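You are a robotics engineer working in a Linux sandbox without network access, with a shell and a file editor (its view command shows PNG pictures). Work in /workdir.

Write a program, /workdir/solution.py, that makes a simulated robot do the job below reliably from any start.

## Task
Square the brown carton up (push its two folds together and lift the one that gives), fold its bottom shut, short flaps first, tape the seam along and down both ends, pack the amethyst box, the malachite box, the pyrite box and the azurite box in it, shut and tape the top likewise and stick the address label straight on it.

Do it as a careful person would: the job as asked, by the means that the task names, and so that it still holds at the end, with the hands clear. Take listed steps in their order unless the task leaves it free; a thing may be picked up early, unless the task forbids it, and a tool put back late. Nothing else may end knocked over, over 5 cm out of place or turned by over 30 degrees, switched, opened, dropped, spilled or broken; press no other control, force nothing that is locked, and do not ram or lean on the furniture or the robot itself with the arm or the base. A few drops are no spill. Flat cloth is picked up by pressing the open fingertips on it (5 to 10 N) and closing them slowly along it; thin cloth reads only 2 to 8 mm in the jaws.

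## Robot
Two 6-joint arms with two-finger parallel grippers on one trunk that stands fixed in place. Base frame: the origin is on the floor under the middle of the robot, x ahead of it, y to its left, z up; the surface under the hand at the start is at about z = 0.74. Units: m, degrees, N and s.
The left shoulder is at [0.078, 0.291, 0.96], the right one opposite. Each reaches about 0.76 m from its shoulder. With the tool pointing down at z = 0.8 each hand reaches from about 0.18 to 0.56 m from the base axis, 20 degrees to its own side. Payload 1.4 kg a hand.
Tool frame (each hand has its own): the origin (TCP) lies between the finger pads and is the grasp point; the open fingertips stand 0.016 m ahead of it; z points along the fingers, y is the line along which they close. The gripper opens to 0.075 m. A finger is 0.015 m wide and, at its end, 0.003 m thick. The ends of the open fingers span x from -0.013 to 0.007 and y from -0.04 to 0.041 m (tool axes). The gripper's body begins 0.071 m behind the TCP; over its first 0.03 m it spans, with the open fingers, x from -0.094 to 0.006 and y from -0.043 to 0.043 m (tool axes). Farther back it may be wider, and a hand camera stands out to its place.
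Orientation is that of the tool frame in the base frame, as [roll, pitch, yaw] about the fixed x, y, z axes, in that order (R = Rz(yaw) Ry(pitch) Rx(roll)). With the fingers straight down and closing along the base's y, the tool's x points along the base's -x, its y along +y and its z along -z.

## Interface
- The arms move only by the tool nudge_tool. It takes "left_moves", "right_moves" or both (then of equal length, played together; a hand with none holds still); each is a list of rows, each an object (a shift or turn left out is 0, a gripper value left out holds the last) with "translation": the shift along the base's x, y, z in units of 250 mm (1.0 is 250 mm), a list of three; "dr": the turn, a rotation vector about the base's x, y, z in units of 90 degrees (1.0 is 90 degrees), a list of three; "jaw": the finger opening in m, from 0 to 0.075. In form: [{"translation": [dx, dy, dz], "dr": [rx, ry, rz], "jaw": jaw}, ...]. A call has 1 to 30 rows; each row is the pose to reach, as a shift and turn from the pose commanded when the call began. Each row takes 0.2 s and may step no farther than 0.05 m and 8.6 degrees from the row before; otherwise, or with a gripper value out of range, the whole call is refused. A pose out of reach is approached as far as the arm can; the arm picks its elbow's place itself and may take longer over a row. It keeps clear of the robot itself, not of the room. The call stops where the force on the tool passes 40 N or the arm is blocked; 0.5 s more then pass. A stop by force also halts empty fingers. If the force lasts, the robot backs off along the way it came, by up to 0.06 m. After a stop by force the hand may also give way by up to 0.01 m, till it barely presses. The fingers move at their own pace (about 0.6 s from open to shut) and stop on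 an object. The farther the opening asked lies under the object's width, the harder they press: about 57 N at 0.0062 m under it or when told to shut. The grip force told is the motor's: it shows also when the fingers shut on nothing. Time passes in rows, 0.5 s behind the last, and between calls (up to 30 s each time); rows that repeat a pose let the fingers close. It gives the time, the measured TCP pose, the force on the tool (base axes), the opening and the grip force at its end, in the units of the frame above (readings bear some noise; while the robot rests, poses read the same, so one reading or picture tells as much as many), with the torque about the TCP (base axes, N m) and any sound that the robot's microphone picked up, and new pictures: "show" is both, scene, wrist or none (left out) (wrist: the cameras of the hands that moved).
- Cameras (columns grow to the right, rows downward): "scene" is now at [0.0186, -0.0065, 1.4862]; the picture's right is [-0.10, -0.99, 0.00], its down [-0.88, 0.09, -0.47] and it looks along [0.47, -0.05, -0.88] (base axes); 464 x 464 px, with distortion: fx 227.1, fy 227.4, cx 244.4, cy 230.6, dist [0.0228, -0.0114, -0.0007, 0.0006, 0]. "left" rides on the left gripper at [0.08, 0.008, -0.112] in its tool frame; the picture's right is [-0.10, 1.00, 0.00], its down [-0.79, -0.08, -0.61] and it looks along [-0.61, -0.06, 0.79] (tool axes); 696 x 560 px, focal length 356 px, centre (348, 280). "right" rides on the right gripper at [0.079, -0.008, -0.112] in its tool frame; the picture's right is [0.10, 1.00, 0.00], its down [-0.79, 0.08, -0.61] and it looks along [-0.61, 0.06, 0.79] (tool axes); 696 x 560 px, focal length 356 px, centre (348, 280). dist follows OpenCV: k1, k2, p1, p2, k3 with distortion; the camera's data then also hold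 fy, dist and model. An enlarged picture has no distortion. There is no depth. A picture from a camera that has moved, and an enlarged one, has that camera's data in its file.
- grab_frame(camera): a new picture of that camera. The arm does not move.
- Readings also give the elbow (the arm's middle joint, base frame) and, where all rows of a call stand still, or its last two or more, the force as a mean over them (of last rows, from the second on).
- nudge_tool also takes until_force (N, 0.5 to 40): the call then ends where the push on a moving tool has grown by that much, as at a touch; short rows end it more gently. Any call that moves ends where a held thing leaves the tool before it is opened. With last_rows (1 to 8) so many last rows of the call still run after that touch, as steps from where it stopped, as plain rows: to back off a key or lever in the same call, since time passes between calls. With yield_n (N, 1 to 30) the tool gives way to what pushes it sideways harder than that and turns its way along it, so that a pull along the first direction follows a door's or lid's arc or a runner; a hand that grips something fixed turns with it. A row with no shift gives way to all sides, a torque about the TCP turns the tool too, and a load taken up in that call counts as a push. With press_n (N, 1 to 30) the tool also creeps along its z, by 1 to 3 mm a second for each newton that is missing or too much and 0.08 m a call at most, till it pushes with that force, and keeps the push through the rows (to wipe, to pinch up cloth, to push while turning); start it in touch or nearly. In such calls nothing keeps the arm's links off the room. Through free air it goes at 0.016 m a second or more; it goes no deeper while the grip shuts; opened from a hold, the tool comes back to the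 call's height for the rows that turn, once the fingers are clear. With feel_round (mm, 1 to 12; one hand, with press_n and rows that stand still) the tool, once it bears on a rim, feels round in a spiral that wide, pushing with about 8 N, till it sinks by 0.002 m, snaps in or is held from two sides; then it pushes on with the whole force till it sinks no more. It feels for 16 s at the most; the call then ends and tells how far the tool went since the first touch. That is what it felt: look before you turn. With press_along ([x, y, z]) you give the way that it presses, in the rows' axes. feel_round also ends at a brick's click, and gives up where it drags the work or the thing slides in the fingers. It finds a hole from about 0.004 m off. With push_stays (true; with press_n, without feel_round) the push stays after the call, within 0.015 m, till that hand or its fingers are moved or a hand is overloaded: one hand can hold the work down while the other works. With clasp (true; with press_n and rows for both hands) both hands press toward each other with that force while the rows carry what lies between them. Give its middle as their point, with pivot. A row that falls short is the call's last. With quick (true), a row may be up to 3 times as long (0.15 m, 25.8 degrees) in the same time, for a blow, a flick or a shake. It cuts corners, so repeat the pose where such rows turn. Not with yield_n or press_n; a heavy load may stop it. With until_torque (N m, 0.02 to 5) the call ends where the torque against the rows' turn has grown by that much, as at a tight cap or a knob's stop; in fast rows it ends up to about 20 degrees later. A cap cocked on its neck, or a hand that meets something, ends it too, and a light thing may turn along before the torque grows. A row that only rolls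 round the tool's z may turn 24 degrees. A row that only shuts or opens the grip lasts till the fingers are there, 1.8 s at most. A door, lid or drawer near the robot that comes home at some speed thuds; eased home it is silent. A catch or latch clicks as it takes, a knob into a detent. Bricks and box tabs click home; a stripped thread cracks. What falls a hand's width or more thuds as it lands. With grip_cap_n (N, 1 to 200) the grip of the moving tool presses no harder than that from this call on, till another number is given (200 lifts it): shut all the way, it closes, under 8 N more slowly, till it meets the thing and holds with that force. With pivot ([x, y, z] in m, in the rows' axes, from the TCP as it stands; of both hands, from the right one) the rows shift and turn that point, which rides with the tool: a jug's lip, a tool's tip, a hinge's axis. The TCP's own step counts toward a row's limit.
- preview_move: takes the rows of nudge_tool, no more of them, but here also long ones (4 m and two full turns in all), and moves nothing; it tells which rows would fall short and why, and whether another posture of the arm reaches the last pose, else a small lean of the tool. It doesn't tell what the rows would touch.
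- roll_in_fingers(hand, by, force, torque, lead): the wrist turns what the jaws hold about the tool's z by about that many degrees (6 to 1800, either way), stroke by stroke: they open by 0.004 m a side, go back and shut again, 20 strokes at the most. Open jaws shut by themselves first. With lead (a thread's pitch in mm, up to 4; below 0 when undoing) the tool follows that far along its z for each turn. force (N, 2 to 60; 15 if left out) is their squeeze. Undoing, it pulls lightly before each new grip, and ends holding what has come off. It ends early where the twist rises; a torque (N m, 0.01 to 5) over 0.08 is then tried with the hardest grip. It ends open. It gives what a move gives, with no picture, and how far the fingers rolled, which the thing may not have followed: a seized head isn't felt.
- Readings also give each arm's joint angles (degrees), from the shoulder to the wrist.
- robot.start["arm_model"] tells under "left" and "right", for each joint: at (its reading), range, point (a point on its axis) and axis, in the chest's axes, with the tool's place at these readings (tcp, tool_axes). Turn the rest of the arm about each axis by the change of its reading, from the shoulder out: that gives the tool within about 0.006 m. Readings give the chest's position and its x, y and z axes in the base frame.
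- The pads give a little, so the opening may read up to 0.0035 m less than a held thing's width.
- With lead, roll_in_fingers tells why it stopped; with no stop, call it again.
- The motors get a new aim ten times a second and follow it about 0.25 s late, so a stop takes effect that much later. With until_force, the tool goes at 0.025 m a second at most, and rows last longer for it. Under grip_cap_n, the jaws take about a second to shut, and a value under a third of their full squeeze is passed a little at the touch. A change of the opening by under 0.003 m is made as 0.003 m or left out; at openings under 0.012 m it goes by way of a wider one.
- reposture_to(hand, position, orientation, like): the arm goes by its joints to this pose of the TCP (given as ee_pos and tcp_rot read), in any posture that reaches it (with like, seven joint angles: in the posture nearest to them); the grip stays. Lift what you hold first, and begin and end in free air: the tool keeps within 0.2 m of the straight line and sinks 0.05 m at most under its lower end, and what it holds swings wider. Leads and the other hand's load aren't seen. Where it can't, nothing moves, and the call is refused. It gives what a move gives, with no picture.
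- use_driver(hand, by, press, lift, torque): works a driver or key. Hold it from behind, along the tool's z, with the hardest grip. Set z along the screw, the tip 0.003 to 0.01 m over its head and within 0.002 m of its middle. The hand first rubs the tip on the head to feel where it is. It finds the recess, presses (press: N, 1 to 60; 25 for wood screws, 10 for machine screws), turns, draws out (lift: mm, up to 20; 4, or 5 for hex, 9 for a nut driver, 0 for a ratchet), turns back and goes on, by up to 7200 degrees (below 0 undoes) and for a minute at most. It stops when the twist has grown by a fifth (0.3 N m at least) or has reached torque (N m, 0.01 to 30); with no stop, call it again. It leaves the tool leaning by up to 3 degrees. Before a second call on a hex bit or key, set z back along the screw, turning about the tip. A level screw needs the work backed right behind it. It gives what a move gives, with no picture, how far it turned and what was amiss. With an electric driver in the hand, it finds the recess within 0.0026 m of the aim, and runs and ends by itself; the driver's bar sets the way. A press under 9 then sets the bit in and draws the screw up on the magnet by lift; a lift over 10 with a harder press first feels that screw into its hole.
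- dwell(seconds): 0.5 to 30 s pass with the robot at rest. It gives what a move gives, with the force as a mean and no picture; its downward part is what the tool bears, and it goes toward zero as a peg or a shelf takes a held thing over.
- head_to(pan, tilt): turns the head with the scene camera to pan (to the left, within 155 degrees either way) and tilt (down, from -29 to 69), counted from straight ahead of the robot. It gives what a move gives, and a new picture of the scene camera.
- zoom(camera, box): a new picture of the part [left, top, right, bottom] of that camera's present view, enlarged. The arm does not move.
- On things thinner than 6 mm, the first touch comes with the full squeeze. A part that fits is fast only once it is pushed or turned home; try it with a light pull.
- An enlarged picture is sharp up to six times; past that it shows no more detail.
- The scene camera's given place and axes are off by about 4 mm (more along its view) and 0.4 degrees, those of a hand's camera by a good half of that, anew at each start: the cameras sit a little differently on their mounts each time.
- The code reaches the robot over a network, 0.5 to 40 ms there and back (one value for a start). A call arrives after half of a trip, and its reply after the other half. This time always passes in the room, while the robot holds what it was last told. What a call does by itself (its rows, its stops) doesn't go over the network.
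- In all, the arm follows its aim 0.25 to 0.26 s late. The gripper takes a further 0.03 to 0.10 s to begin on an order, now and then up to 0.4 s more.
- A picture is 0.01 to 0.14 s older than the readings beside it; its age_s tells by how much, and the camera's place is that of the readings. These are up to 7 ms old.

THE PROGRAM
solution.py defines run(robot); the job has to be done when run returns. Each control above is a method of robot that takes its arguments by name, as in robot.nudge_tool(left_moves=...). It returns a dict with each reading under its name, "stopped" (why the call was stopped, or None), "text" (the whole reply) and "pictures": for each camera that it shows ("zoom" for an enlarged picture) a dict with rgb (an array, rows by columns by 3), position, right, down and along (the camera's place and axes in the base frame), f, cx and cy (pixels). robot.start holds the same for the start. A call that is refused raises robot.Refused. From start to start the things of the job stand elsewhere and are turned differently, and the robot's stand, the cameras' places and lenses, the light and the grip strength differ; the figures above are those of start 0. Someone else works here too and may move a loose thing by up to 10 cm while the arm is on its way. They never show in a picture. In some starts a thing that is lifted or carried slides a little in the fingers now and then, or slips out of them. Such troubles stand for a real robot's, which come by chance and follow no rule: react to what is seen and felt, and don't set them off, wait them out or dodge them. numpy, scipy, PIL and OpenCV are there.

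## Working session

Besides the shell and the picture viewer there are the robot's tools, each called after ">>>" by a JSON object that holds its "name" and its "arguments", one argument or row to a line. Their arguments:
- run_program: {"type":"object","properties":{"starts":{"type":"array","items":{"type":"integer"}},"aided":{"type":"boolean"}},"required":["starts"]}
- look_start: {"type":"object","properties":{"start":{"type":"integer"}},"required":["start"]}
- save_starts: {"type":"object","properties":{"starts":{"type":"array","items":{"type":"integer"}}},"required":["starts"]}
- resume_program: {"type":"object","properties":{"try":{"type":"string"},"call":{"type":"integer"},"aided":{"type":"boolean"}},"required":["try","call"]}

Start 0 reads:
t: 0.0
left_ee_pos: [0.2923, 0.1607, 0.9896]
left_tcp_rot: [-179.7, -0.3, 179.9]
left_force: [-0.9, 0.0, -0.1]
left_wrist_torque: [0.03, 0.0, -0.01]
left_width: 0.075
left_grasp_force: 0.1
left_joint angles: [26.6, 8.2, 0.0, 93.6, 78.3, 89.6, 26.5]
left_elbow: [0.1119, 0.2739, 1.2211]
right_ee_pos: [0.3069, -0.1235, 0.9553]
right_tcp_rot: [-179.7, -1.0, -179.9]
right_force: [0.5, -0.4, -0.2]
right_wrist_torque: [0.01, 0.0, -0.01]
right_width: 0.075
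right_grasp_force: 0.1
right_joint angles: [31.1, 16.1, 0.0, 92.0, 72.9, 89.7, 31.0]
right_elbow: [0.1401, -0.2518, 1.214]
chest position: [-0.0002, -0.0001, 0.96]
chest axes: [[1.0, 0.0, 0.0], [0.0, 1.0, 0.0], [0.0, 0.0, 1.0]]
head pan, tilt: [-5.8, 61.9]
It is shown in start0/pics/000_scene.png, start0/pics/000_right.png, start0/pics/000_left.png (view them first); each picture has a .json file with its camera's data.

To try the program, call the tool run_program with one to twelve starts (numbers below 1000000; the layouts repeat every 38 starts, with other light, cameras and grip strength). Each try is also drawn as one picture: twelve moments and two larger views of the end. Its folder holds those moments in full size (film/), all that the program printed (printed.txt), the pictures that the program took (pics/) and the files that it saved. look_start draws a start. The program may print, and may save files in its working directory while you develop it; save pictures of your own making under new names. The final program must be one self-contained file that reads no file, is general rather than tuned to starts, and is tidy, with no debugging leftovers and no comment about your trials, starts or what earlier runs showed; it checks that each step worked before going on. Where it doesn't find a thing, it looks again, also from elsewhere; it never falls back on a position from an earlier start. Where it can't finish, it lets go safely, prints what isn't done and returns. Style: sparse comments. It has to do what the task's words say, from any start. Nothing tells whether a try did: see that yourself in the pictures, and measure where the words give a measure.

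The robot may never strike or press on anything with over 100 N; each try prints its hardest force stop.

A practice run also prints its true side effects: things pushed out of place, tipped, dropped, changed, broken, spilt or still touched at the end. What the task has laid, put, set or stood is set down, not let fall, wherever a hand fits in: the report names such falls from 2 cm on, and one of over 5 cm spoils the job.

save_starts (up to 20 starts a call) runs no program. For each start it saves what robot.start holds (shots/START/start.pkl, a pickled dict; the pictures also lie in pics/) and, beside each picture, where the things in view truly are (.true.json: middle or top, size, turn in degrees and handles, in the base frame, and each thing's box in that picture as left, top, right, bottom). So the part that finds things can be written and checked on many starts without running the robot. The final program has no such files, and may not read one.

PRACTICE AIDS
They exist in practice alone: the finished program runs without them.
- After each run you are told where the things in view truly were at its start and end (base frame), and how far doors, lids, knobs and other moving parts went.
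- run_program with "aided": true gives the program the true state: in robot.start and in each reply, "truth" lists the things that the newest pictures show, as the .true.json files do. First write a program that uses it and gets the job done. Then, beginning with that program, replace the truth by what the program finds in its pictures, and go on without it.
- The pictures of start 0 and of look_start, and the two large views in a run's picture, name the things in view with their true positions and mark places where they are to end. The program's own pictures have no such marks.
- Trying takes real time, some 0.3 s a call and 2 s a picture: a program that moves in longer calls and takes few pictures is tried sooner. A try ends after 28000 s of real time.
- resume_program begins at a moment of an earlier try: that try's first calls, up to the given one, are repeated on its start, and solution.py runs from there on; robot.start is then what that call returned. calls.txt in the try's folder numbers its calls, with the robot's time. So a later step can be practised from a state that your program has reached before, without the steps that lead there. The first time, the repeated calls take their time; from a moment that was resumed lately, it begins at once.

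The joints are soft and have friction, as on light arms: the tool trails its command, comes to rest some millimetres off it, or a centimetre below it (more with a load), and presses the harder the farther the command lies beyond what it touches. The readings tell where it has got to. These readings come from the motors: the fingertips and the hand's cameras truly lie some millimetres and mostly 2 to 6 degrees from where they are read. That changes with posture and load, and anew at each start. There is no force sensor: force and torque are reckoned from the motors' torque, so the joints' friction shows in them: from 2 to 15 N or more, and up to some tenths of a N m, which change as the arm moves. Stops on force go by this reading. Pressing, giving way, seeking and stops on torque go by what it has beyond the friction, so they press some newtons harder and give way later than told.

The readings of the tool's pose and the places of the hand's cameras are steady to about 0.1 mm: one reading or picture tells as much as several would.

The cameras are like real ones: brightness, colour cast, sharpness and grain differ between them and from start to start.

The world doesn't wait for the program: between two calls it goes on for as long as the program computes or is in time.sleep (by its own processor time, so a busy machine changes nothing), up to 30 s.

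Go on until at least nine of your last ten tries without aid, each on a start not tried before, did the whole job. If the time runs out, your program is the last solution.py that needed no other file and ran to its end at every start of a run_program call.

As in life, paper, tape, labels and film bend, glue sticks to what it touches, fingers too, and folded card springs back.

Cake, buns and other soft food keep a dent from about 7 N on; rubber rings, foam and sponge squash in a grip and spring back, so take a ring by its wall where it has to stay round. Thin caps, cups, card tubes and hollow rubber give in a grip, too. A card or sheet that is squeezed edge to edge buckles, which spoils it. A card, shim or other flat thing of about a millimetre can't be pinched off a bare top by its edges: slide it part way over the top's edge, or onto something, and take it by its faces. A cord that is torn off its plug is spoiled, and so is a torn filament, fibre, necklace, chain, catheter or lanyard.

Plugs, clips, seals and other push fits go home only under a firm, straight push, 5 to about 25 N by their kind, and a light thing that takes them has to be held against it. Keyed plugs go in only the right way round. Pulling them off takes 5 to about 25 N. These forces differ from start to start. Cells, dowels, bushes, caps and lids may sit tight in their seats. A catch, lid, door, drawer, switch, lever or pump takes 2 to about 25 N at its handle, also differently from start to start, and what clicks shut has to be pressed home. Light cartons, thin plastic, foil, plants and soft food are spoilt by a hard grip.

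```bash
cd /workdir; ls -laR . | head -50; cat start0/pics/*.json; nproc; free -g; python3 -V
```

```text
.:
total 16
drwxr-xr-x  4 agent agent 4096 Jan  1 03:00 .
drwxr-xr-x 22 root  root  4096 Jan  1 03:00 ..
drwxr-xr-x  2 agent agent 4096 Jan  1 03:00 pics
drwxr-xr-x  3 agent agent 4096 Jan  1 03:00 start0

./pics:
total 8
drwxr-xr-x 2 agent agent 4096 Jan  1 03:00 .
drwxr-xr-x 4 agent agent 4096 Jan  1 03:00 ..

./start0:
total 12
drwxr-xr-x 3 agent agent 4096 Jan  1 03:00 .
drwxr-xr-x 4 agent agent 4096 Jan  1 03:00 ..
drwxr-xr-x 2 agent agent 4096 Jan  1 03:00 pics

./start0/pics:
total 1448
drwxr-xr-x 2 agent agent   4096 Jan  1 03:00 .
drwxr-xr-x 3 agent agent   4096 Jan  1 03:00 ..
-rw-r--r-- 1 agent agent    200 Jan  1  1970 000_left.json
-rw-r--r-- 1 agent agent 572358 Jan  1  1970 000_left.png
-rw-r--r-- 1 agent agent    199 Jan  1  1970 000_right.json
-rw-r--r-- 1 agent agent 558449 Jan  1  1970 000_right.png
-rw-r--r-- 1 agent agent    279 Jan  1  1970 000_scene.json
-rw-r--r-- 1 agent agent 325720 Jan  1  1970 000_scene.png
{"position": [0.2135, 0.1688, 1.1022], "right": [0.0984, 0.9951, -0.0061], "down": [0.7905, -0.0745, 0.6079], "along": [0.6046, -0.0647, -0.7939], "f": 355.5, "cx": 348.0, "cy": 280.0, "age_s": 0.038}{"position": [0.2297, -0.1303, 1.0686], "right": [-0.0991, 0.9951, -0.0037], "down": [0.7986, 0.0818, 0.5963], "along": [0.5937, 0.0562, -0.8028], "f": 355.5, "cx": 348.0, "cy": 280.0, "age_s": 0.05}{"position": [0.0186, -0.0065, 1.4862], "right": [-0.1007, -0.9949, 0.0], "down": [-0.8779, 0.0888, -0.4706], "along": [0.4682, -0.0474, -0.8824], "f": 227.1, "cx": 244.4, "cy": 230.6, "fy": 227.4, "dist": [0.0228, -0.0114, -0.0007, 0.0006, 0], "model": "radial", "age_s": 0.029}2
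               total        used        free      shared  buff/cache   available
Mem:               3           0           3           0           0           3
Swap:              0           0           0
Python 3.13.15
```

View /workdir/start0/pics/000_scene.png

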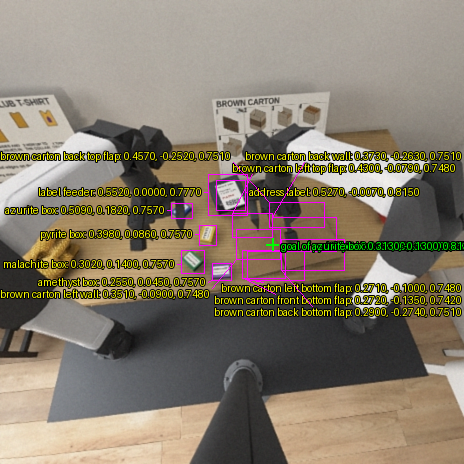

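View /workdir/start0/pics/000_right.png

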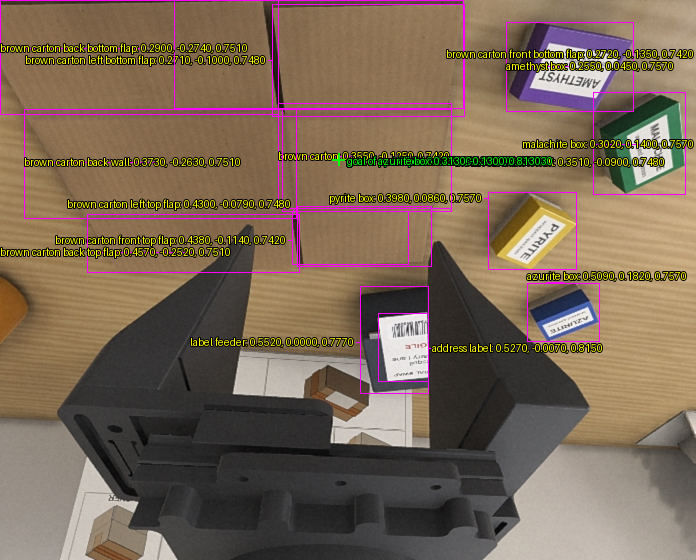

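View /workdir/start0/pics/000_left.png

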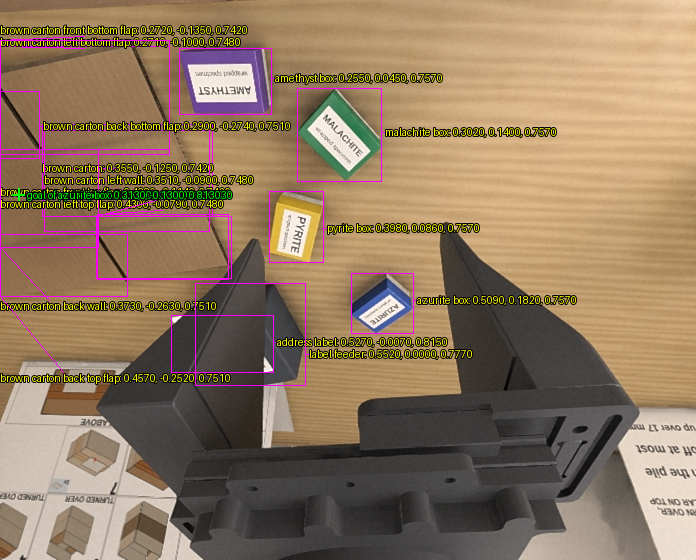

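>>> {"name": "save_starts", "arguments": {
  "starts": [0,1,2,3,4,5,6,7,8,9,10,11,12,13,14,15,16,17,18,19]
}}

```text
shots/0: start.pkl, pics/000_scene.true.json, pics/000_right.true.json, pics/000_left.true.json
shots/1: start.pkl, pics/000_scene.true.json, pics/000_right.true.json, pics/000_left.true.json
shots/2: start.pkl, pics/000_scene.true.json, pics/000_right.true.json, pics/000_left.true.json
shots/3: start.pkl, pics/000_scene.true.json, pics/000_right.true.json, pics/000_left.true.json
shots/4: start.pkl, pics/000_scene.true.json, pics/000_right.true.json, pics/000_left.true.json
shots/5: start.pkl, pics/000_scene.true.json, pics/000_right.true.json, pics/000_left.true.json
shots/6: start.pkl, pics/000_scene.true.json, pics/000_right.true.json, pics/000_left.true.json
shots/7: start.pkl, pics/000_scene.true.json, pics/000_right.true.json, pics/000_left.true.json
shots/8: start.pkl, pics/000_scene.true.json, pics/000_right.true.json, pics/000_left.true.json
shots/9: start.pkl, pics/000_scene.true.json, pics/000_right.true.json, pics/000_left.true.json
shots/10: start.pkl, pics/000_scene.true.json, pics/000_right.true.json, pics/000_left.true.json
shots/11: start.pkl, pics/000_scene.true.json, pics/000_right.true.json, pics/000_left.true.json
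shots/12: start.pkl, pics/000_scene.true.json, pics/000_right.true.json, pics/000_left.true.json
shots/13: start.pkl, pics/000_scene.true.json, pics/000_right.true.json, pics/000_left.true.json
shots/14: start.pkl, pics/000_scene.true.json, pics/000_right.true.json, pics/000_left.true.json
shots/15: start.pkl, pics/000_scene.true.json, pics/000_right.true.json, pics/000_left.true.json
shots/16: start.pkl, pics/000_scene.true.json, pics/000_right.true.json, pics/000_left.true.json
shots/17: start.pkl, pics/000_scene.true.json, pics/000_right.true.json, pics/000_left.true.json
shots/18: start.pkl, pics/000_scene.true.json, pics/000_right.true.json, pics/000_left.true.json
shots/19: start.pkl, pics/000_scene.true.json, pics/000_right.true.json, pics/000_left.true.json
```

>>> {"name": "look_start", "arguments": {
  "start": 1
}}

```text
t: 0.0
left_ee_pos: [0.327, 0.2216, 0.9924]
left_tcp_rot: [-179.0, 0.5, 180.0]
left_force: [0.6, 0.8, 0.0]
left_wrist_torque: [0.03, 0.01, -0.01]
left_width: 0.075
left_grasp_force: 0.1
left_joint angles: [13.7, 9.9, 0.0, 90.9, 78.4, 89.1, 13.7]
left_elbow: [0.1239, 0.2849, 1.22]
right_ee_pos: [0.2698, -0.0388, 0.9548]
right_tcp_rot: [179.7, -0.1, -179.8]
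right_force: [0.2, -0.1, -0.1]
right_wrist_torque: [0.02, 0.0, 0.0]
right_width: 0.075
right_grasp_force: 0.0
right_joint angles: [45.7, 20.3, 0.0, 86.3, 73.3, 89.7, 45.5]
right_elbow: [0.1379, -0.2199, 1.208]
chest position: [-0.0001, 0.0, 0.96]
chest axes: [[1.0, 0.0004, 0.0], [-0.0004, 1.0, 0.0], [0.0, 0.0, 1.0]]
head pan, tilt: [7.3, 59.6]
pictures: runs/002_start1/pics/000_scene.png, runs/002_start1/pics/000_right.png, runs/002_start1/pics/000_left.png
```

```bash
cd /workdir; ls shots/0 shots/0/pics; cat shots/0/pics/000_scene.true.json; echo; python3 -c "
import pickle
s=pickle.load(open('shots/0/start.pkl','rb'))
for k,v in s.items():
    if k=='pictures':
        for c,p in v.items(): print(c,{a:(b if a!='rgb' else b.shape) for a,b in p.items()})
    else: print(k,':',v)
"
```

```text
shots/0:
pics
start.pkl

shots/0/pics:
000_left.json
000_left.png
000_left.true.json
000_right.json
000_right.png
000_right.true.json
000_scene.json
000_scene.png
000_scene.true.json
{"time_s": 0.0, "things": [{"name": "brown carton", "centre": [0.355, -0.125, 0.742], "size": [0.21, 0.096, 0.004], "yaw": -83.0, "tilt": 0, "foot_top_z": [0.74, 0.743]}, {"name": "amethyst box", "centre": [0.255, 0.045, 0.757], "size": [0.062, 0.046, 0.034], "yaw": -91.0, "tilt": 0, "foot_top_z": [0.74, 0.774], "box": [212, 263, 231, 280]}, {"name": "brown carton inside", "top": [0.313, -0.13, 0.813], "size": [0.198, 0.128], "yaw": -83.0}, {"name": "malachite box", "centre": [0.302, 0.14, 0.757], "size": [0.062, 0.046, 0.034], "yaw": 43.0, "tilt": 0, "foot_top_z": [0.74, 0.774], "box": [181, 250, 204, 273]}, {"name": "pyrite box", "centre": [0.398, 0.086, 0.757], "size": [0.062, 0.046, 0.034], "yaw": -17.0, "tilt": 0, "foot_top_z": [0.74, 0.774], "box": [199, 225, 216, 245]}, {"name": "azurite box",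 "centre": [0.509, 0.182, 0.757], "size": [0.062, 0.046, 0.034], "yaw": -46.0, "tilt": 0, "foot_top_z": [0.74, 0.774], "box": [171, 203, 192, 218]}, {"name": "address label", "centre": [0.527, -0.007, 0.815], "size": [0.076, 0.114, 0.0], "yaw": -74.0, "tilt": 0, "foot_top_z": [0.814, 0.816], "box": [216, 180, 245, 210]}, {"name": "brown carton left bottom flap", "centre": [0.271, -0.1, 0.748], "handles": [[0.247, -0.126, 0.749]], "moves": "turns", "axis": [0.13, -0.99, 0.03], "pivot": [0.307, -0.095, 0.748], "now": 0.0, "shut_open": [90.0, 0.0], "box": [242, 250, 285, 278]}, {"name": "brown carton left wall", "centre": [0.351, -0.09, 0.748], "moves": "turns", "axis": [-0.99, -0.13, 0.0], "pivot": [0.36, -0.159, 0.749], "now": 2.0, "shut_open": [90.0, 0.0], "box": [236, 229, 280, 259]}, {"name": "brown carton front bottom flap", "centre": [0.272, -0.135, 0.742], "handles": [[0.241, -0.105, 0.742]], "moves": "turns", "axis": [-0.13, 0.99, 0.0], "pivot": [0.307, -0.131, 0.742], "now": 0.0, "shut_open": [90.0, 0.0], "box": [247, 251, 304, 280]}, {"name": "brown carton left top flap", "centre": [0.43, -0.079, 0.748], "handles": [[0.457, -0.076, 0.748]], "moves": "turns", "axis": [-0.13, 0.99, -0.03], "pivot": [0.395, -0.084, 0.748], "now": 0.0, "shut_open": [90.0, 0.0], "box": [232, 213, 272, 237]}, {"name": "brown carton front top flap", "centre": [0.438, -0.114, 0.742], "handles": [[0.465, -0.11, 0.742]], "moves": "turns", "axis": [0.13, -0.99, 0.0], "pivot": [0.403, -0.118, 0.742], "now": 0.0, "shut_open": [90.0, 0.0]}, {"name": "brown carton back bottom flap", "centre": [0.29, -0.274, 0.751], "handles": [[0.268, -0.311, 0.751]], "moves": "turns", "axis": [0.13, -0.99, 0.0], "pivot": [0.326, -0.269, 0.751], "now": 0.0, "shut_open": [90.0, 0.0], "box": [281, 239, 344, 270]},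 {"name": "brown carton back wall", "centre": [0.373, -0.263, 0.751], "moves": "turns", "axis": [-0.99, -0.13, 0.0], "pivot": [0.387, -0.367, 0.749], "now": 178.0, "shut_open": [90.0, 0.0], "box": [272, 217, 336, 251]}, {"name": "brown carton back top flap", "centre": [0.457, -0.252, 0.751], "handles": [[0.484, -0.249, 0.751]], "moves": "turns", "axis": [-0.13, 0.99, 0.0], "pivot": [0.421, -0.257, 0.751], "now": 0.0, "shut_open": [90.0, 0.0], "box": [269, 202, 324, 227]}, {"name": "label feeder", "centre": [0.552, 0.0, 0.777], "size": [0.12, 0.118, 0.075], "yaw": -74.0, "tilt": 0, "foot_top_z": [0.74, 0.815], "box": [208, 174, 247, 215]}]}
stopped : None
text : t: 0.0
left_ee_pos: [0.2923, 0.1607, 0.9896]
left_tcp_rot: [-179.7, -0.3, 179.9]
left_force: [-0.9, 0.0, -0.1]
left_wrist_torque: [0.03, 0.0, -0.01]
left_width: 0.075
left_grasp_force: 0.1
left_joint angles: [26.6, 8.2, 0.0, 93.6, 78.3, 89.6, 26.5]
left_elbow: [0.1119, 0.2739, 1.2211]
right_ee_pos: [0.3069, -0.1235, 0.9553]
right_tcp_rot: [-179.7, -1.0, -179.9]
right_force: [0.5, -0.4, -0.2]
right_wrist_torque: [0.01, 0.0, -0.01]
right_width: 0.075
right_grasp_force: 0.1
right_joint angles: [31.1, 16.1, 0.0, 92.0, 72.9, 89.7, 31.0]
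right_elbow: [0.1401, -0.2518, 1.214]
chest position: [-0.0002, -0.0001, 0.96]
chest axes: [[1.0, 0.0, 0.0], [0.0, 1.0, 0.0], [0.0, 0.0, 1.0]]
head pan, tilt: [-5.8, 61.9]
t : 0.0
left_ee_pos : [0.2923, 0.1607, 0.9896]
left_tcp_rot : [-179.7, -0.3, 179.9]
left_force : [-0.9, 0.0, -0.1]
left_wrist_torque : [0.03, 0.0, -0.01]
left_width : 0.075
left_grasp_force : 0.1
left_joint angles : [26.6, 8.2, 0.0, 93.6, 78.3, 89.6, 26.5]
left_elbow : [0.1119, 0.2739, 1.2211]
right_ee_pos : [0.3069, -0.1235, 0.9553]
right_tcp_rot : [-179.7, -1.0, -179.9]
right_force : [0.5, -0.4, -0.2]
right_wrist_torque : [0.01, 0.0, -0.01]
right_width : 0.075
right_grasp_force : 0.1
right_joint angles : [31.1, 16.1, 0.0, 92.0, 72.9, 89.7, 31.0]
right_elbow : [0.1401, -0.2518, 1.214]
chest position : [-0.0002, -0.0001, 0.96]
chest axes : [[1.0, 0.0, 0.0], [0.0, 1.0, 0.0], [0.0, 0.0, 1.0]]
head pan, tilt : [-5.8, 61.9]
scene {'position': array([ 0.0186, -0.0065,  1.4862]), 'right': array([-0.1007, -0.9949,  0.    ]), 'down': array([-0.8779,  0.0888, -0.4706]), 'along': array([ 0.4682, -0.0474, -0.8824]), 'f': 227.1, 'cx': 244.4, 'cy': 230.6, 'fy': 227.4, 'dist': array([ 0.0228, -0.0114, -0.0007,  0.0006,  0.    ]), 'model': 'radial', 'age_s': 0.029, 'rgb': (464, 464, 3)}
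right {'position': array([ 0.2297, -0.1303,  1.0686]), 'right': array([-0.0991,  0.9951, -0.0037]), 'down': array([0.7986, 0.0818, 0.5963]), 'along': array([ 0.5937,  0.0562, -0.8028]), 'f': 355.5, 'cx': 348.0, 'cy': 280.0, 'age_s': 0.05, 'rgb': (560, 696, 3)}
left {'position': array([0.2135, 0.1688, 1.1022]), 'right': array([ 0.0984,  0.9951, -0.0061]), 'down': array([ 0.7905, -0.0745,  0.6079]), 'along': array([ 0.6046, -0.0647, -0.7939]), 'f': 355.5, 'cx': 348.0, 'cy': 280.0, 'age_s': 0.038, 'rgb': (560, 696, 3)}
arm_model : {'left': {'at': [26.58, 8.21, 0.0, 93.62, 78.29, 89.62, 26.5], 'range': [[-148.0, 173.0], [-88.0, 118.0], [0.0, 0.0], [2.0, 175.0], [-88.0, 88.0], [2.0, 178.0], [-118.0, 118.0]], 'point': [[0.06, 0.3, -0.0409], [0.0779, 0.291, 0.0], [0.0779, 0.291, 0.0], [0.1116, 0.2742, 0.2613], [0.337, 0.1614, 0.2698], [0.3722, 0.1438, 0.1957], [0.3367, 0.1613, 0.1605]], 'axis': [[0.0, 0.0, -1.0], [0.4474, 0.8943, 0.0], [0.0, 0.0, 0.0], [0.4474, 0.8943, 0.0], [0.4474, 0.8943, 0.0], [0.8943, -0.4474, -0.0021], [0.0049, 0.005, 1.0]], 'slides': [False, False, False, False, False, False, False], 'tcp': [0.2921, 0.1607, 0.0297], 'tool_axes': [[-1.0, 0.0013, 0.0049], [0.0012, 1.0, -0.005], [-0.0049, -0.005, -1.0]]}, 'right': {'at': [31.11, 16.07, 0.0, 92.01, 72.95, 89.71, 31.03], 'range': [[-148.0, 173.0], [-88.0, 118.0], [0.0, 0.0], [2.0, 175.0], [-88.0, 88.0], [2.0, 178.0], [-118.0, 118.0]], 'point': [[0.06, -0.3, -0.0409], [0.0771, -0.2896, 0.0], [0.0771, -0.2896, 0.0], [0.1397, -0.2519, 0.2537], [0.355, -0.1219, 0.2347], [0.3877, -0.1023, 0.16], [0.3533, -0.1228, 0.1254]], 'axis': [[0.0, 0.0, 1.0], [-0.5166, 0.8562, 0.0], [0.0, 0.0, 0.0], [-0.5166, 0.8562, 0.0], [-0.5166, 0.8562, 0.0], [-0.8561, -0.5165, 0.0179], [-0.0179, -0.0049, -0.9998]], 'slides': [False, False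, False, False, False, False, False], 'tcp': [0.307, -0.1235, -0.0048], 'tool_axes': [[-0.9998, -0.0013, 0.0179], [-0.0014, 1.0, -0.0049], [-0.0179, -0.0049, -0.9998]]}}
```

View /workdir/runs/002_start1/pics/000_scene.png

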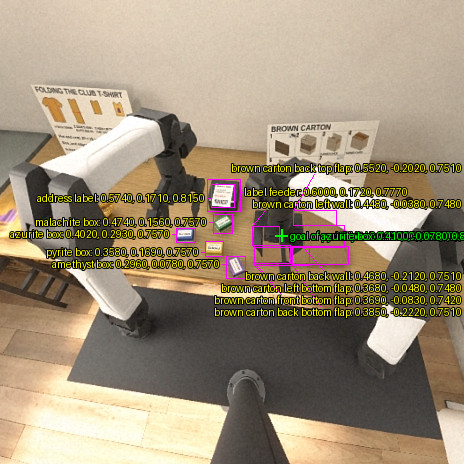

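>>> {"name": "save_starts", "arguments": {
  "starts": [20,21,22,23,24,25,26,27,28,29,30,31,32,33,34,35,36,37]
}}

```text
shots/20: start.pkl, pics/000_scene.true.json, pics/000_right.true.json, pics/000_left.true.json
shots/21: start.pkl, pics/000_scene.true.json, pics/000_right.true.json, pics/000_left.true.json
shots/22: start.pkl, pics/000_scene.true.json, pics/000_right.true.json, pics/000_left.true.json
shots/23: start.pkl, pics/000_scene.true.json, pics/000_right.true.json, pics/000_left.true.json
shots/24: start.pkl, pics/000_scene.true.json, pics/000_right.true.json, pics/000_left.true.json
shots/25: start.pkl, pics/000_scene.true.json, pics/000_right.true.json, pics/000_left.true.json
shots/26: start.pkl, pics/000_scene.true.json, pics/000_right.true.json, pics/000_left.true.json
shots/27: start.pkl, pics/000_scene.true.json, pics/000_right.true.json, pics/000_left.true.json
shots/28: start.pkl, pics/000_scene.true.json, pics/000_right.true.json, pics/000_left.true.json
shots/29: start.pkl, pics/000_scene.true.json, pics/000_right.true.json, pics/000_left.true.json
shots/30: start.pkl, pics/000_scene.true.json, pics/000_right.true.json, pics/000_left.true.json
shots/31: start.pkl, pics/000_scene.true.json, pics/000_right.true.json, pics/000_left.true.json
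shots/32: start.pkl, pics/000_scene.true.json, pics/000_right.true.json, pics/000_left.true.json
shots/33: start.pkl, pics/000_scene.true.json, pics/000_right.true.json, pics/000_left.true.json
shots/34: start.pkl, pics/000_scene.true.json, pics/000_right.true.json, pics/000_left.true.json
shots/35: start.pkl, pics/000_scene.true.json, pics/000_right.true.json, pics/000_left.true.json
shots/36: start.pkl, pics/000_scene.true.json, pics/000_right.true.json, pics/000_left.true.json
shots/37: start.pkl, pics/000_scene.true.json, pics/000_right.true.json, pics/000_left.true.json
```

```bash
cd /workdir; cat > /tmp/lay.py <<'E'
import json,glob,pickle
for i in range(38):
    th={}
    for c in ['scene','left','right']:
        try:
            for t in json.load(open(f'shots/{i}/pics/000_{c}.true.json'))['things']: th[t['name']]=t
        except Exception as e: pass
    s=pickle.load(open(f'shots/{i}/start.pkl','rb'))
    print(i, 'L',s['left_ee_pos'],'R',s['right_ee_pos'])
    for n,t in th.items():
        if 'flap' in n or 'wall' in n: continue
        print('    ',n,t.get('centre',t.get('top')),t.get('size'),t.get('yaw'))
E
python3 /tmp/lay.py | head -150
```

```text
0 L [0.2923, 0.1607, 0.9896] R [0.3069, -0.1235, 0.9553]
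     brown carton [0.355, -0.125, 0.742] [0.21, 0.096, 0.004] -83.0
     amethyst box [0.255, 0.045, 0.757] [0.062, 0.046, 0.034] -91.0
     brown carton inside [0.313, -0.13, 0.813] [0.198, 0.128] -83.0
     malachite box [0.302, 0.14, 0.757] [0.062, 0.046, 0.034] 43.0
     pyrite box [0.398, 0.086, 0.757] [0.062, 0.046, 0.034] -17.0
     azurite box [0.509, 0.182, 0.757] [0.062, 0.046, 0.034] -46.0
     address label [0.527, -0.007, 0.815] [0.076, 0.114, 0.0] -74.0
     label feeder [0.552, 0.0, 0.777] [0.12, 0.118, 0.075] -74.0
1 L [0.327, 0.2216, 0.9924] R [0.2698, -0.0388, 0.9548]
     brown carton [0.452, -0.073, 0.742] [0.21, 0.096, 0.004] -83.0
     amethyst box [0.296, 0.078, 0.757] [0.062, 0.046, 0.034] -148.0
     brown carton inside [0.41, -0.078, 0.813] [0.198, 0.128] -83.0
     malachite box [0.474, 0.156, 0.757] [0.062, 0.046, 0.034] 132.0
     pyrite box [0.358, 0.169, 0.757] [0.062, 0.046, 0.034] 94.0
     azurite box [0.402, 0.293, 0.757] [0.062, 0.046, 0.034] 99.0
     address label [0.574, 0.171, 0.815] [0.076, 0.114, 0.0] -89.0
     label feeder [0.6, 0.172, 0.777] [0.12, 0.118, 0.075] -89.0
2 L [0.2562, 0.5889, 0.9545] R [0.2705, -0.0325, 0.9904]
     brown carton [0.508, -0.002, 0.742] [0.21, 0.096, 0.004] -87.0
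     amethyst box [0.393, 0.181, 0.757] [0.062, 0.046, 0.034] -93.0
     brown carton inside [0.466, -0.005, 0.813] [0.198, 0.128] -87.0
     malachite box [0.57, 0.215, 0.757] [0.062, 0.046, 0.034] -116.0
     pyrite box [0.414, 0.374, 0.757] [0.062, 0.046, 0.034] -112.0
     azurite box [0.421, 0.263, 0.757] [0.062, 0.046, 0.034] -8.0
     address label [0.672, 0.23, 0.815] [0.076, 0.114, 0.0] -108.0
3 L [0.2932, 0.1601, 1.0183] R [0.2573, -0.0896, 1.0144]
     brown carton [0.435, -0.104, 0.742] [0.21, 0.096, 0.004] -101.0
     amethyst box [0.411, 0.28, 0.757] [0.062, 0.046, 0.034] -79.0
     brown carton inside [0.394, -0.096, 0.813] [0.198, 0.128] -101.0
     malachite box [0.339, 0.076, 0.757] [0.062, 0.046, 0.034] 13.0
     pyrite box [0.433, 0.075, 0.757] [0.062, 0.046, 0.034] -85.0
     azurite box [0.511, 0.119, 0.757] [0.062, 0.046, 0.034] -2.0
     address label [0.611, 0.027, 0.815] [0.076, 0.114, 0.0] -90.0
     label feeder [0.637, 0.027, 0.777] [0.12, 0.118, 0.075] -90.0
4 L [0.3159, 0.2368, 0.9883] R [0.2735, -0.0078, 0.9538]
     brown carton [0.43, -0.035, 0.742] [0.21, 0.096, 0.004] -90.0
     amethyst box [0.335, 0.172, 0.757] [0.062, 0.046, 0.034] -85.0
     brown carton inside [0.387, -0.035, 0.813] [0.198, 0.128] -90.0
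     malachite box [0.328, 0.37, 0.757] [0.062, 0.046, 0.034] -53.0
     pyrite box [0.577, 0.111, 0.757] [0.062, 0.046, 0.034] 16.0
     azurite box [0.462, 0.319, 0.757] [0.062, 0.046, 0.034] -9.0
     address label [0.56, 0.22, 0.815] [0.076, 0.114, 0.0] -90.0
     label feeder [0.586, 0.22, 0.777] [0.12, 0.118, 0.075] -90.0
5 L [0.3062, 0.1327, 0.9549] R [0.3136, -0.104, 0.9545]
     brown carton [0.43, -0.167, 0.742] [0.21, 0.096, 0.004] -114.0
     amethyst box [0.354, 0.035, 0.757] [0.062, 0.046, 0.034] -78.0
     brown carton inside [0.392, -0.149, 0.813] [0.198, 0.128] -114.0
     malachite box [0.306, 0.141, 0.757] [0.062, 0.046, 0.034] 119.0
     pyrite box [0.466, 0.047, 0.757] [0.062, 0.046, 0.034] -21.0
     azurite box [0.398, 0.19, 0.757] [0.062, 0.046, 0.034] 116.0
     address label [0.577, 0.094, 0.815] [0.076, 0.114, 0.0] -77.0
     label feeder [0.602, 0.099, 0.777] [0.12, 0.118, 0.075] -77.0
6 L [0.2908, 0.1656, 1.0] R [0.2671, -0.0594, 0.9854]
     brown carton [0.313, -0.12, 0.742] [0.21, 0.096, 0.004] -81.0
     amethyst box [0.19, 0.047, 0.757] [0.062, 0.046, 0.034] -79.0
     brown carton inside [0.272, -0.126, 0.813] [0.198, 0.128] -81.0
     malachite box [0.204, 0.197, 0.757] [0.062, 0.046, 0.034] 155.0
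     pyrite box [0.31, 0.086, 0.757] [0.062, 0.046, 0.034] 56.0
     azurite box [0.32, 0.24, 0.757] [0.062, 0.046, 0.034] 73.0
     address label [0.469, 0.095, 0.815] [0.076, 0.114, 0.0] -102.0
     label feeder [0.494, 0.089, 0.777] [0.12, 0.118, 0.075] -102.0
7 L [0.2651, 0.4556, 0.9967] R [0.3132, -0.1166, 0.9548]
     amethyst box [0.317, 0.057, 0.757] [0.062, 0.046, 0.034] 73.0
     brown carton inside [0.517, -0.192, 0.813] [0.198, 0.128] 103.0
     malachite box [0.416, 0.266, 0.757] [0.062, 0.046, 0.034] 102.0
     pyrite box [0.625, -0.034, 0.757] [0.062, 0.046, 0.034] -27.0
     azurite box [0.45, 0.116, 0.757] [0.062, 0.046, 0.034] 156.0
     address label [0.581, 0.079, 0.815] [0.076, 0.114, 0.0] -86.0
8 L [0.3552, 0.1724, 0.9546] R [0.3095, -0.1176, 0.9548]
     brown carton [0.508, -0.171, 0.742] [0.21, 0.096, 0.004] -128.0
     amethyst box [0.341, 0.006, 0.757] [0.062, 0.046, 0.034] -158.0
     brown carton inside [0.475, -0.145, 0.813] [0.198, 0.128] -128.0
     malachite box [0.364, 0.126, 0.757] [0.062, 0.046, 0.034] 101.0
     pyrite box [0.522, 0.074, 0.757] [0.062, 0.046, 0.034] -105.0
     azurite box [0.489, 0.199, 0.757] [0.062, 0.046, 0.034] 14.0
     address label [0.65, 0.14, 0.815] [0.076, 0.114, 0.0] -98.0
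     label feeder [0.676, 0.136, 0.777] [0.12, 0.118, 0.075] -98.0
9 L [0.3207, 0.0984, 0.9545] R [0.2958, -0.1553, 0.9969]
     brown carton [0.4, -0.234, 0.742] [0.21, 0.096, 0.004] -93.0
     amethyst box [0.285, 0.055, 0.757] [0.062, 0.046, 0.034] 49.0
     brown carton inside [0.358, -0.232, 0.813] [0.198, 0.128] -93.0
     malachite box [0.301, 0.181, 0.757] [0.062, 0.046, 0.034] -31.0
     pyrite box [0.397, 0.066, 0.757] [0.062, 0.046, 0.034] 170.0
     azurite box [0.424, 0.197, 0.757] [0.062, 0.046, 0.034] 70.0
     address label [0.524, 0.017, 0.815] [0.076, 0.114, 0.0] -78.0
     label feeder [0.549, 0.023, 0.777] [0.12, 0.118, 0.075] -78.0
10 L [0.3007, 0.1438, 1.0184] R [0.3095, -0.1249, 0.9551]
     brown carton [0.43, -0.145, 0.742] [0.21, 0.096, 0.004] -83.0
     amethyst box [0.422, 0.133, 0.757] [0.062, 0.046, 0.034] -127.0
     brown carton inside [0.389, -0.151, 0.813] [0.198, 0.128] -83.0
     malachite box [0.407, 0.224, 0.757] [0.062, 0.046, 0.034] -174.0
     pyrite box [0.53, 0.066, 0.757] [0.062, 0.046, 0.034] -106.0
     azurite box [0.537, 0.23, 0.757] [0.062, 0.046, 0.034] 147.0
     address label [0.648, 0.203, 0.815] [0.076, 0.114, 0.0] -104.0
     label feeder [0.673, 0.197, 0.777] [0.12, 0.118, 0.075] -104.0
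11 L [0.3591, 0.1678, 0.9555] R [0.373, -0.2176, 0.9543]
     brown carton [0.38, -0.185, 0.742] [0.21, 0.096, 0.004] -90.0
     amethyst box [0.249, 0.028, 0.757] [0.062, 0.046, 0.034] -111.0
     brown carton inside [0.337, -0.185, 0.813] [0.198, 0.128] -90.0
     malachite box [0.266, 0.142, 0.757] [0.062, 0.046, 0.034] 55.0
     pyrite box [0.377, 0.022, 0.757] [0.062, 0.046, 0.034] -93.0
     azurite box [0.407, 0.113, 0.757] [0.062, 0.046, 0.034] -47.0
     address label [0.51, 0.07, 0.815] [0.076, 0.114, 0.0] -90.0
     label feeder [0.536, 0.07, 0.777] [0.12, 0.118, 0.075] -90.0
12 L [0.3372, 0.2071, 0.9856] R [0.2645, -0.0715, 0.9992]
     brown carton [0.352, -0.107, 0.742] [0.21, 0.096, 0.004] -70.0
     amethyst box [0.287, 0.057, 0.757] [0.062, 0.046, 0.034] -172.0
     brown carton inside [0.312, -0.121, 0.813] [0.198, 0.128] -70.0
     malachite box [0.588, 0.248, 0.757] [0.062, 0.046, 0.034] 169.0
     pyrite box [0.434, 0.142, 0.757] [0.062, 0.046, 0.034] -87.0
     azurite box [0.32, 0.168, 0.757] [0.062, 0.046, 0.034] 151.0
     address label [0.554, 0.106, 0.815] [0.076, 0.114, 0.0] -81.0
     label feeder [0.58, 0.11, 0.777] [0.12, 0.118, 0.075] -81.0
13 L [0.3577, 0.1656, 0.9546] R [0.3153, -0.1013, 0.9545]
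     brown carton [0.37, -0.182, 0.742] [0.21, 0.096, 0.004] -112.0
     amethyst box [0.265, 0.085, 0.757] [0.062, 0.046, 0.034] -100.0
     brown carton inside [0.331, -0.167, 0.813] [0.198, 0.128] -112.0
     malachite box [0.274, 0.223, 0.757] [0.062, 0.046, 0.034] -19.0
     pyrite box [0.416, 0.174, 0.757] [0.062, 0.046, 0.034] -50.0
     azurite box [0.35, 0.032, 0.757] [0.062, 0.046, 0.034] 13.0
     address label [0.53, 0.072, 0.815] [0.076, 0.114, 0.0] -85.0
     label feeder [0.556, 0.074, 0.777] [0.12, 0.118, 0.075] -85.0
14 L [0.3275, 0.5224, 0.9545] R [0.3041, -0.1325, 0.9549]
     amethyst box [0.368, 0.113, 0.757] [0.062, 0.046, 0.034] -16.0
     brown carton inside [0.459, -0.164, 0.813] [0.198, 0.128] -95.0
     malachite box [0.476, 0.095, 0.757] [0.062, 0.046, 0.034] -170.0
     pyrite box [0.343, -0.071, 0.757] [0.062, 0.046, 0.034] -169.0
     azurite box [0.474, 0.221, 0.757] [0.062, 0.046, 0.034] 54.0
     address label [0.645, 0.121, 0.815] [0.076, 0.114, 0.0] -73.0
15 L [0.258, 0.088, 1.0122] R [0.2597, -0.0855, 0.9969]
     brown carton [0.442, -0.148, 0.742] [0.21, 0.096, 0.004] -100.0
     amethyst box [0.335, 0.022, 0.757] [0.062, 0.046, 0.034] -85.0
     brown carton inside [0.4, -0.14, 0.813] [0.198, 0.128] -100.0
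     malachite box [0.368, 0.12, 0.757] [0.062, 0.046, 0.034] -17.0
     pyrite box [0.48, 0.015, 0.757] [0.062, 0.046, 0.034] -81.0
     azurite box [0.4, 0.223, 0.757] [0.062, 0.046, 0.034] -121.0
     address label [0.56, 0.07, 0.815] [0.076, 0.114, 0.0] -90.0
     label feeder [0.586, 0.07, 0.777] [0.12, 0.118, 0.075] -90.0
16 L [0.3586, 0.1664, 0.9544] R [0.3075, -0.1235, 0.9547]
     brown carton [0.393, -0.13, 0.742] [0.21, 0.096, 0.004] -68.0
     amethyst box [0.233, 0.083, 0.757] [0.062, 0.046, 0.034] -98.0
     brown carton inside [0.354, -0.146, 0.813] [0.198, 0.128] -68.0
     malachite box [0.324, 0.088, 0.757] [0.062, 0.046, 0.034] -68.0
     pyrite box [0.418, 0.138, 0.757] [0.062, 0.046, 0.034] 161.0
     azurite box [0.312, 0.249, 0.757] [0.062, 0.046, 0.034] -61.0
     address label [0.522, 0.142, 0.815] [0.076, 0.114, 0.0] -77.0
     label feeder [0.547, 0.148, 0.777] [0.12, 0.118, 0.075] -77.0
17 L [0.2901, 0.4413, 0.9549] R [0.2716, 0.0097, 0.9541]
     brown carton [0.288, 0.007, 0.742] [0.21, 0.096, 0.004] -67.0
```

```bash
cd /workdir; python3 /tmp/lay.py | tail -n +150 | grep -v inside | awk '{$1=$1};1' | sed 's/\[0.062, 0.046, 0.034\]//; s/\[0.21, 0.096, 0.004\]//; s/\[0.076, 0.114, 0.0\]//; s/\[0.12, 0.118, 0.075\]//' | paste -sd' ' | sed 's/ \([0-9]* L \[\)/\n\1/g' | cut -c1-420; python3 - <<'E'
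import json,glob
names=set()
for f in glob.glob('/workdir/shots/*/pics/*.true.json'):
    for t in json.load(open(f))['things']: names.add(t['name'])
print(names)
E
cat > solution.py <<'E'
import numpy as np
def run(robot):
    s=robot.start
    L=np.array(s['left_ee_pos']);R=np.array(s['right_ee_pos'])
    dl=np.array([0.15,0.55,1.05])-L; dr=np.array([0.15,-0.6,1.05])-R
    n=14
    r=robot.nudge_tool(left_moves=[{'translation':list(dl*(i+1)/n/0.25)} for i in range(n)],right_moves=[{'translation':list(dr*(i+1)/n/0.25)} for i in range(n)],show='both')
    print(r['text'])
    print(r.keys())
    r=robot.head_to(pan=-8,tilt=50)
    print(r['text'])
    print(r.get('truth'))
    for box in ([150,100,380,330],[220,120,360,260],[100,180,260,340],[220,200,380,360]):
        r=robot.zoom(camera='scene',box=box)
        print(r['text']); print({k:(v if k!='rgb' else v.shape) for k,v in r['pictures']['zoom'].items()})
    r=robot.head_to(pan=-60,tilt=55)
    print(r.get('truth'))
    r=robot.head_to(pan=60,tilt=55)
E
```

```text
brown carton [0.288, 0.007, 0.742]  -67.0 amethyst box [0.247, 0.242, 0.757]  76.0 malachite box [0.347, 0.206, 0.757]  162.0 pyrite box [0.402, 0.34, 0.757]  -166.0 azurite box [0.299, 0.334, 0.757]  -10.0 address label [0.437, 0.221, 0.815]  -90.0 label feeder [0.463, 0.221, 0.777]  -90.0
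18 L [0.3563, 0.1727, 0.9544] R [0.2746, -0.4438, 0.9789] brown carton [0.43, -0.135, 0.742]  -90.0 amethyst box [0.468, 0.256, 0.757]  0.0 malachite box [0.389, 0.128, 0.757]  64.0 pyrite box [0.597, -0.036, 0.757]  -70.0 azurite box [0.346, 0.264, 0.757]  -10.0 address label [0.56, 0.12, 0.815]  -90.0 label feeder [0.586, 0.12, 0.777]  -90.0 red tape gun [0.464, -0.506, 0.769] [0.307, 0.125, 0.058] 10.0
19 L [0.2789, 0.4377, 0.9833] R [0.2992, -0.1436, 1.0031] brown carton [0.376, -0.218, 0.742]  -79.0 amethyst box [0.277, 0.047, 0.757]  123.0 malachite box [0.271, 0.15, 0.757]  -111.0 pyrite box [0.357, 0.034, 0.757]  -81.0 azurite box [0.364, 0.157, 0.757]  137.0 address label [0.522, 0.125, 0.815]  -118.0 label feeder [0.545, 0.113, 0.777]  -118.0
20 L [0.3124, 0.241, 1.0281] R [0.2714, -0.0375, 0.9818] brown carton [0.438, -0.086, 0.742]  -90.0 amethyst box [0.364, 0.314, 0.757]  108.0 malachite box [0.282, 0.254, 0.757]  84.0 pyrite box [0.581, 0.089, 0.757]  -91.0 azurite box [0.338, 0.129, 0.757]  132.0 address label [0.442, 0.123, 0.815]  -85.0 label feeder [0.467, 0.126, 0.777]  -85.0
21 L [0.3006, 0.1455, 1.0049] R [0.3203, -0.0974, 0.9548] brown carton [0.48, -0.13, 0.742]  -98.0 amethyst box [0.342, 0.07, 0.757]  1.0 malachite box [0.431, 0.186, 0.757]  99.0 pyrite box [0.446, 0.063, 0.757]  58.0 azurite box [0.419, 0.27, 0.757]  171.0 address label [0.632, 0.103, 0.815]  -128.0 label feeder [0.653, 0.087, 0.777]  -128.0
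22 L [0.2502, 0.4736, 1.0067] R [0.3074, -0.1274, 0.9548] brown carton [0.446, -0.1, 0.742]  -74.0 amethyst box [0.438, 0.069, 0.757]  -77.0 malachite box [0.414, 0.169, 0.757]  -134.0 pyrite box [0.667, -0.058, 0.757]  -108.0 azurite box [0.501, 0.22, 0.757]  -78.0 address label [0.605, 0.157, 0.815]  -119.0
23 L [0.2921, 0.3228, 0.9555] R [0.2705, 0.0364, 0.9534] brown carton [0.304, -0.008, 0.742]  -49.0 amethyst box [0.37, 0.408, 0.757]  -84.0 malachite box [0.331, 0.262, 0.757]  137.0 pyrite box [0.217, 0.174, 0.757]  134.0 azurite box [0.221, 0.264, 0.757]  -146.0 address label [0.468, 0.162, 0.815]  -93.0 label feeder [0.494, 0.161, 0.777]  -93.0
24 L [0.3579, 0.171, 0.9546] R [0.2654, -0.0621, 0.9803] brown carton [0.407, -0.127, 0.742]  -84.0 amethyst box [0.248, 0.316, 0.757]  -72.0 malachite box [0.256, 0.211, 0.757]  106.0 pyrite box [0.358, 0.106, 0.757]  151.0 azurite box [0.251, 0.088, 0.757]  54.0 address label [0.516, 0.072, 0.815]  -72.0 label feeder [0.54, 0.08, 0.777]  -72.0
25 L [0.2897, 0.2662, 0.9552] R [0.2739, -0.015, 0.9547] brown carton [0.38, -0.085, 0.742]  -90.0 amethyst box [0.243, 0.207, 0.757]  -125.0 malachite box [0.48, 0.277, 0.757]  17.0 pyrite box [0.351, 0.201, 0.757]  128.0 azurite box [0.358, 0.311, 0.757]  54.0 address label [0.51, 0.17, 0.815]  -90.0 label feeder [0.536, 0.17, 0.777]  -90.0
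26 L [0.3406, 0.274, 0.9549] R [0.2699, -0.0272, 0.9533] brown carton [0.464, -0.06, 0.742]  -118.0 amethyst box [0.31, 0.19, 0.757]  86.0 malachite box [0.365, 0.312, 0.757]  -3.0 pyrite box [0.436, 0.116, 0.757]  -78.0 azurite box [0.462, 0.255, 0.757]  -83.0 address label [0.606, 0.159, 0.815]  -82.0 label feeder [0.632, 0.162, 0.777]  -82.0
27 L [0.3139, 0.2394, 1.0025] R [0.2856, -0.425, 0.9544] brown carton [0.43, -0.085, 0.742]  -90.0 amethyst box [0.287, 0.134, 0.757]  -54.0 malachite box [0.615, 0.052, 0.757]  -106.0 pyrite box [0.299, 0.28, 0.757]  -34.0 azurite box [0.47, 0.208, 0.757]  158.0 address label [0.56, 0.17, 0.815]  -90.0 red tape gun [0.464, -0.456, 0.769] [0.307, 0.125, 0.058] 10.0 label feeder [0.586, 0.17, 0.777]  -90.0
28 L [0.3394, 0.3582, 0.9543] R [0.2733, -0.004, 0.9534] brown carton [0.453, -0.059, 0.742]  -84.0 amethyst box [0.321, 0.277, 0.757]  36.0 malachite box [0.312, 0.403, 0.757]  138.0 pyrite box [0.424, 0.183, 0.757]  146.0 azurite box [0.442, 0.3, 0.757]  0.0 address label [0.573, 0.256, 0.815]  -111.0 label feeder [0.597, 0.246, 0.777]  -111.0
29 L [0.3193, 0.1019, 0.9747] R [0.2911, -0.1628, 0.9911] brown carton [0.348, -0.161, 0.742]  -98.0 amethyst box [0.332, 0.025, 0.757]  -64.0 malachite box [0.297, 0.13, 0.757]  -144.0 pyrite box [0.521, -0.126, 0.757]  -167.0 azurite box [0.46, 0.181, 0.757]  -94.0 address label [0.521, 0.026, 0.815]  -74.0 label feeder [0.546, 0.034, 0.777]  -74.0
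30 L [0.346, 0.1895, 0.9547] R [0.259, -0.0839, 0.9907] brown carton [0.286, -0.11, 0.742]  -68.0 amethyst box [0.215, 0.169, 0.757]  61.0 malachite box [0.259, 0.252, 0.757]  -5.0 pyrite box [0.528, -0.053, 0.757]  135.0 azurite box [0.323, 0.119, 0.757]  24.0 address label [0.414, 0.124, 0.815]  -91.0 label feeder [0.44, 0.124, 0.777]  -91.0
31 L [0.2791, 0.2785, 0.9972] R [0.2695, -0.045, 0.9961] brown carton [0.398, -0.017, 0.742]  -60.0 amethyst box [0.307, 0.212, 0.757]  6.0 malachite box [0.427, 0.376, 0.757]  169.0 pyrite box [0.459, 0.223, 0.757]  120.0 azurite box [0.609, 0.328, 0.757]  80.0 address label [0.563, 0.17, 0.815]  -87.0 label feeder [0.589, 0.171, 0.777]  -87.0
32 L [0.3225, 0.2275, 0.9544] R [0.3174, -0.1022, 0.9545] brown carton [0.48, -0.135, 0.742]  -90.0 amethyst box [0.428, 0.219, 0.757]  69.0 malachite box [0.356, 0.202, 0.757]  81.0 pyrite box [0.425, 0.11, 0.757]  79.0 azurite box [0.612, 0.225, 0.757]  -165.0 address label [0.61, 0.12, 0.815]  -90.0 label feeder [0.636, 0.12, 0.777]  -90.0
33 L [0.3439, 0.1949, 0.9548] R [0.3192, -0.0961, 0.9545] brown carton [0.48, -0.085, 0.742]  -90.0 amethyst box [0.655, 0.055, 0.757]  -53.0 malachite box [0.489, 0.123, 0.757]  15.0 pyrite box [0.419, 0.302, 0.757]  -88.0 azurite box [0.498, 0.241, 0.757]  -171.0 address label [0.61, 0.17, 0.815]  -90.0 label feeder [0.636, 0.17, 0.777]  -90.0
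34 L [0.2705, 0.4529, 0.9531] R [0.2869, -0.1716, 1.0221] brown carton [0.456, -0.227, 0.742]  -76.0 amethyst box [0.484, 0.016, 0.757]  -49.0 malachite box [0.4, 0.151, 0.757]  49.0 pyrite box [0.494, 0.102, 0.757]  165.0 azurite box [0.497, 0.212, 0.757]  86.0 address label [0.656, -0.002, 0.815]  -96.0
35 L [0.2872, 0.3065, 0.955] R [0.2727, 0.0091, 0.954] brown carton [0.4, -0.017, 0.742]  -71.0 amethyst box [0.355, 0.256, 0.757]  6.0 malachite box [0.332, 0.358, 0.757]  -85.0 pyrite box [0.376, 0.175, 0.757]  -104.0 azurite box [0.461, 0.387, 0.757]  -137.0 address label [0.565, 0.252, 0.815]  -101.0 label feeder [0.59, 0.247, 0.777]  -101.0
36 L [0.365, 0.3147, 0.9538] R [0.2716, -0.021, 0.9547] brown carton [0.393, -0.067, 0.742]  -80.0 amethyst box [0.307, 0.244, 0.757]  117.0 malachite box [0.324, 0.379, 0.757]  156.0 pyrite box [0.394, 0.251, 0.757]  -70.0 azurite box [0.498, 0.336, 0.757]  65.0 address label [0.6, 0.159, 0.815]  -101.0 label feeder [0.626, 0.154, 0.777]  -101.0
37 L [0.378, 0.2297, 0.9547] R [0.3202, -0.084, 0.9542] brown carton [0.505, -0.117, 0.742]  -81.0 amethyst box [0.366, 0.132, 0.757]  6.0 malachite box [0.321, 0.28, 0.757]  -66.0 pyrite box [0.6, 0.045, 0.757]  -105.0 azurite box [0.45, 0.21, 0.757]  -22.0 address label [0.564, 0.231, 0.815]  -111.0 label feeder [0.588, 0.222, 0.777]  -111.0
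{'brown carton', 'brown carton back top flap', 'brown carton front bottom flap', 'label feeder', 'brown carton back bottom flap', 'brown carton right bottom flap', 'brown carton inside', 'brown carton left wall', 'azurite box', 'brown carton right wall', 'pyrite box', 'brown carton left top flap', 'brown carton front top flap', 'amethyst box', 'brown carton left bottom flap', 'red tape gun', 'malachite box', 'brown carton right top flap', 'brown carton back wall', 'address label'}
```

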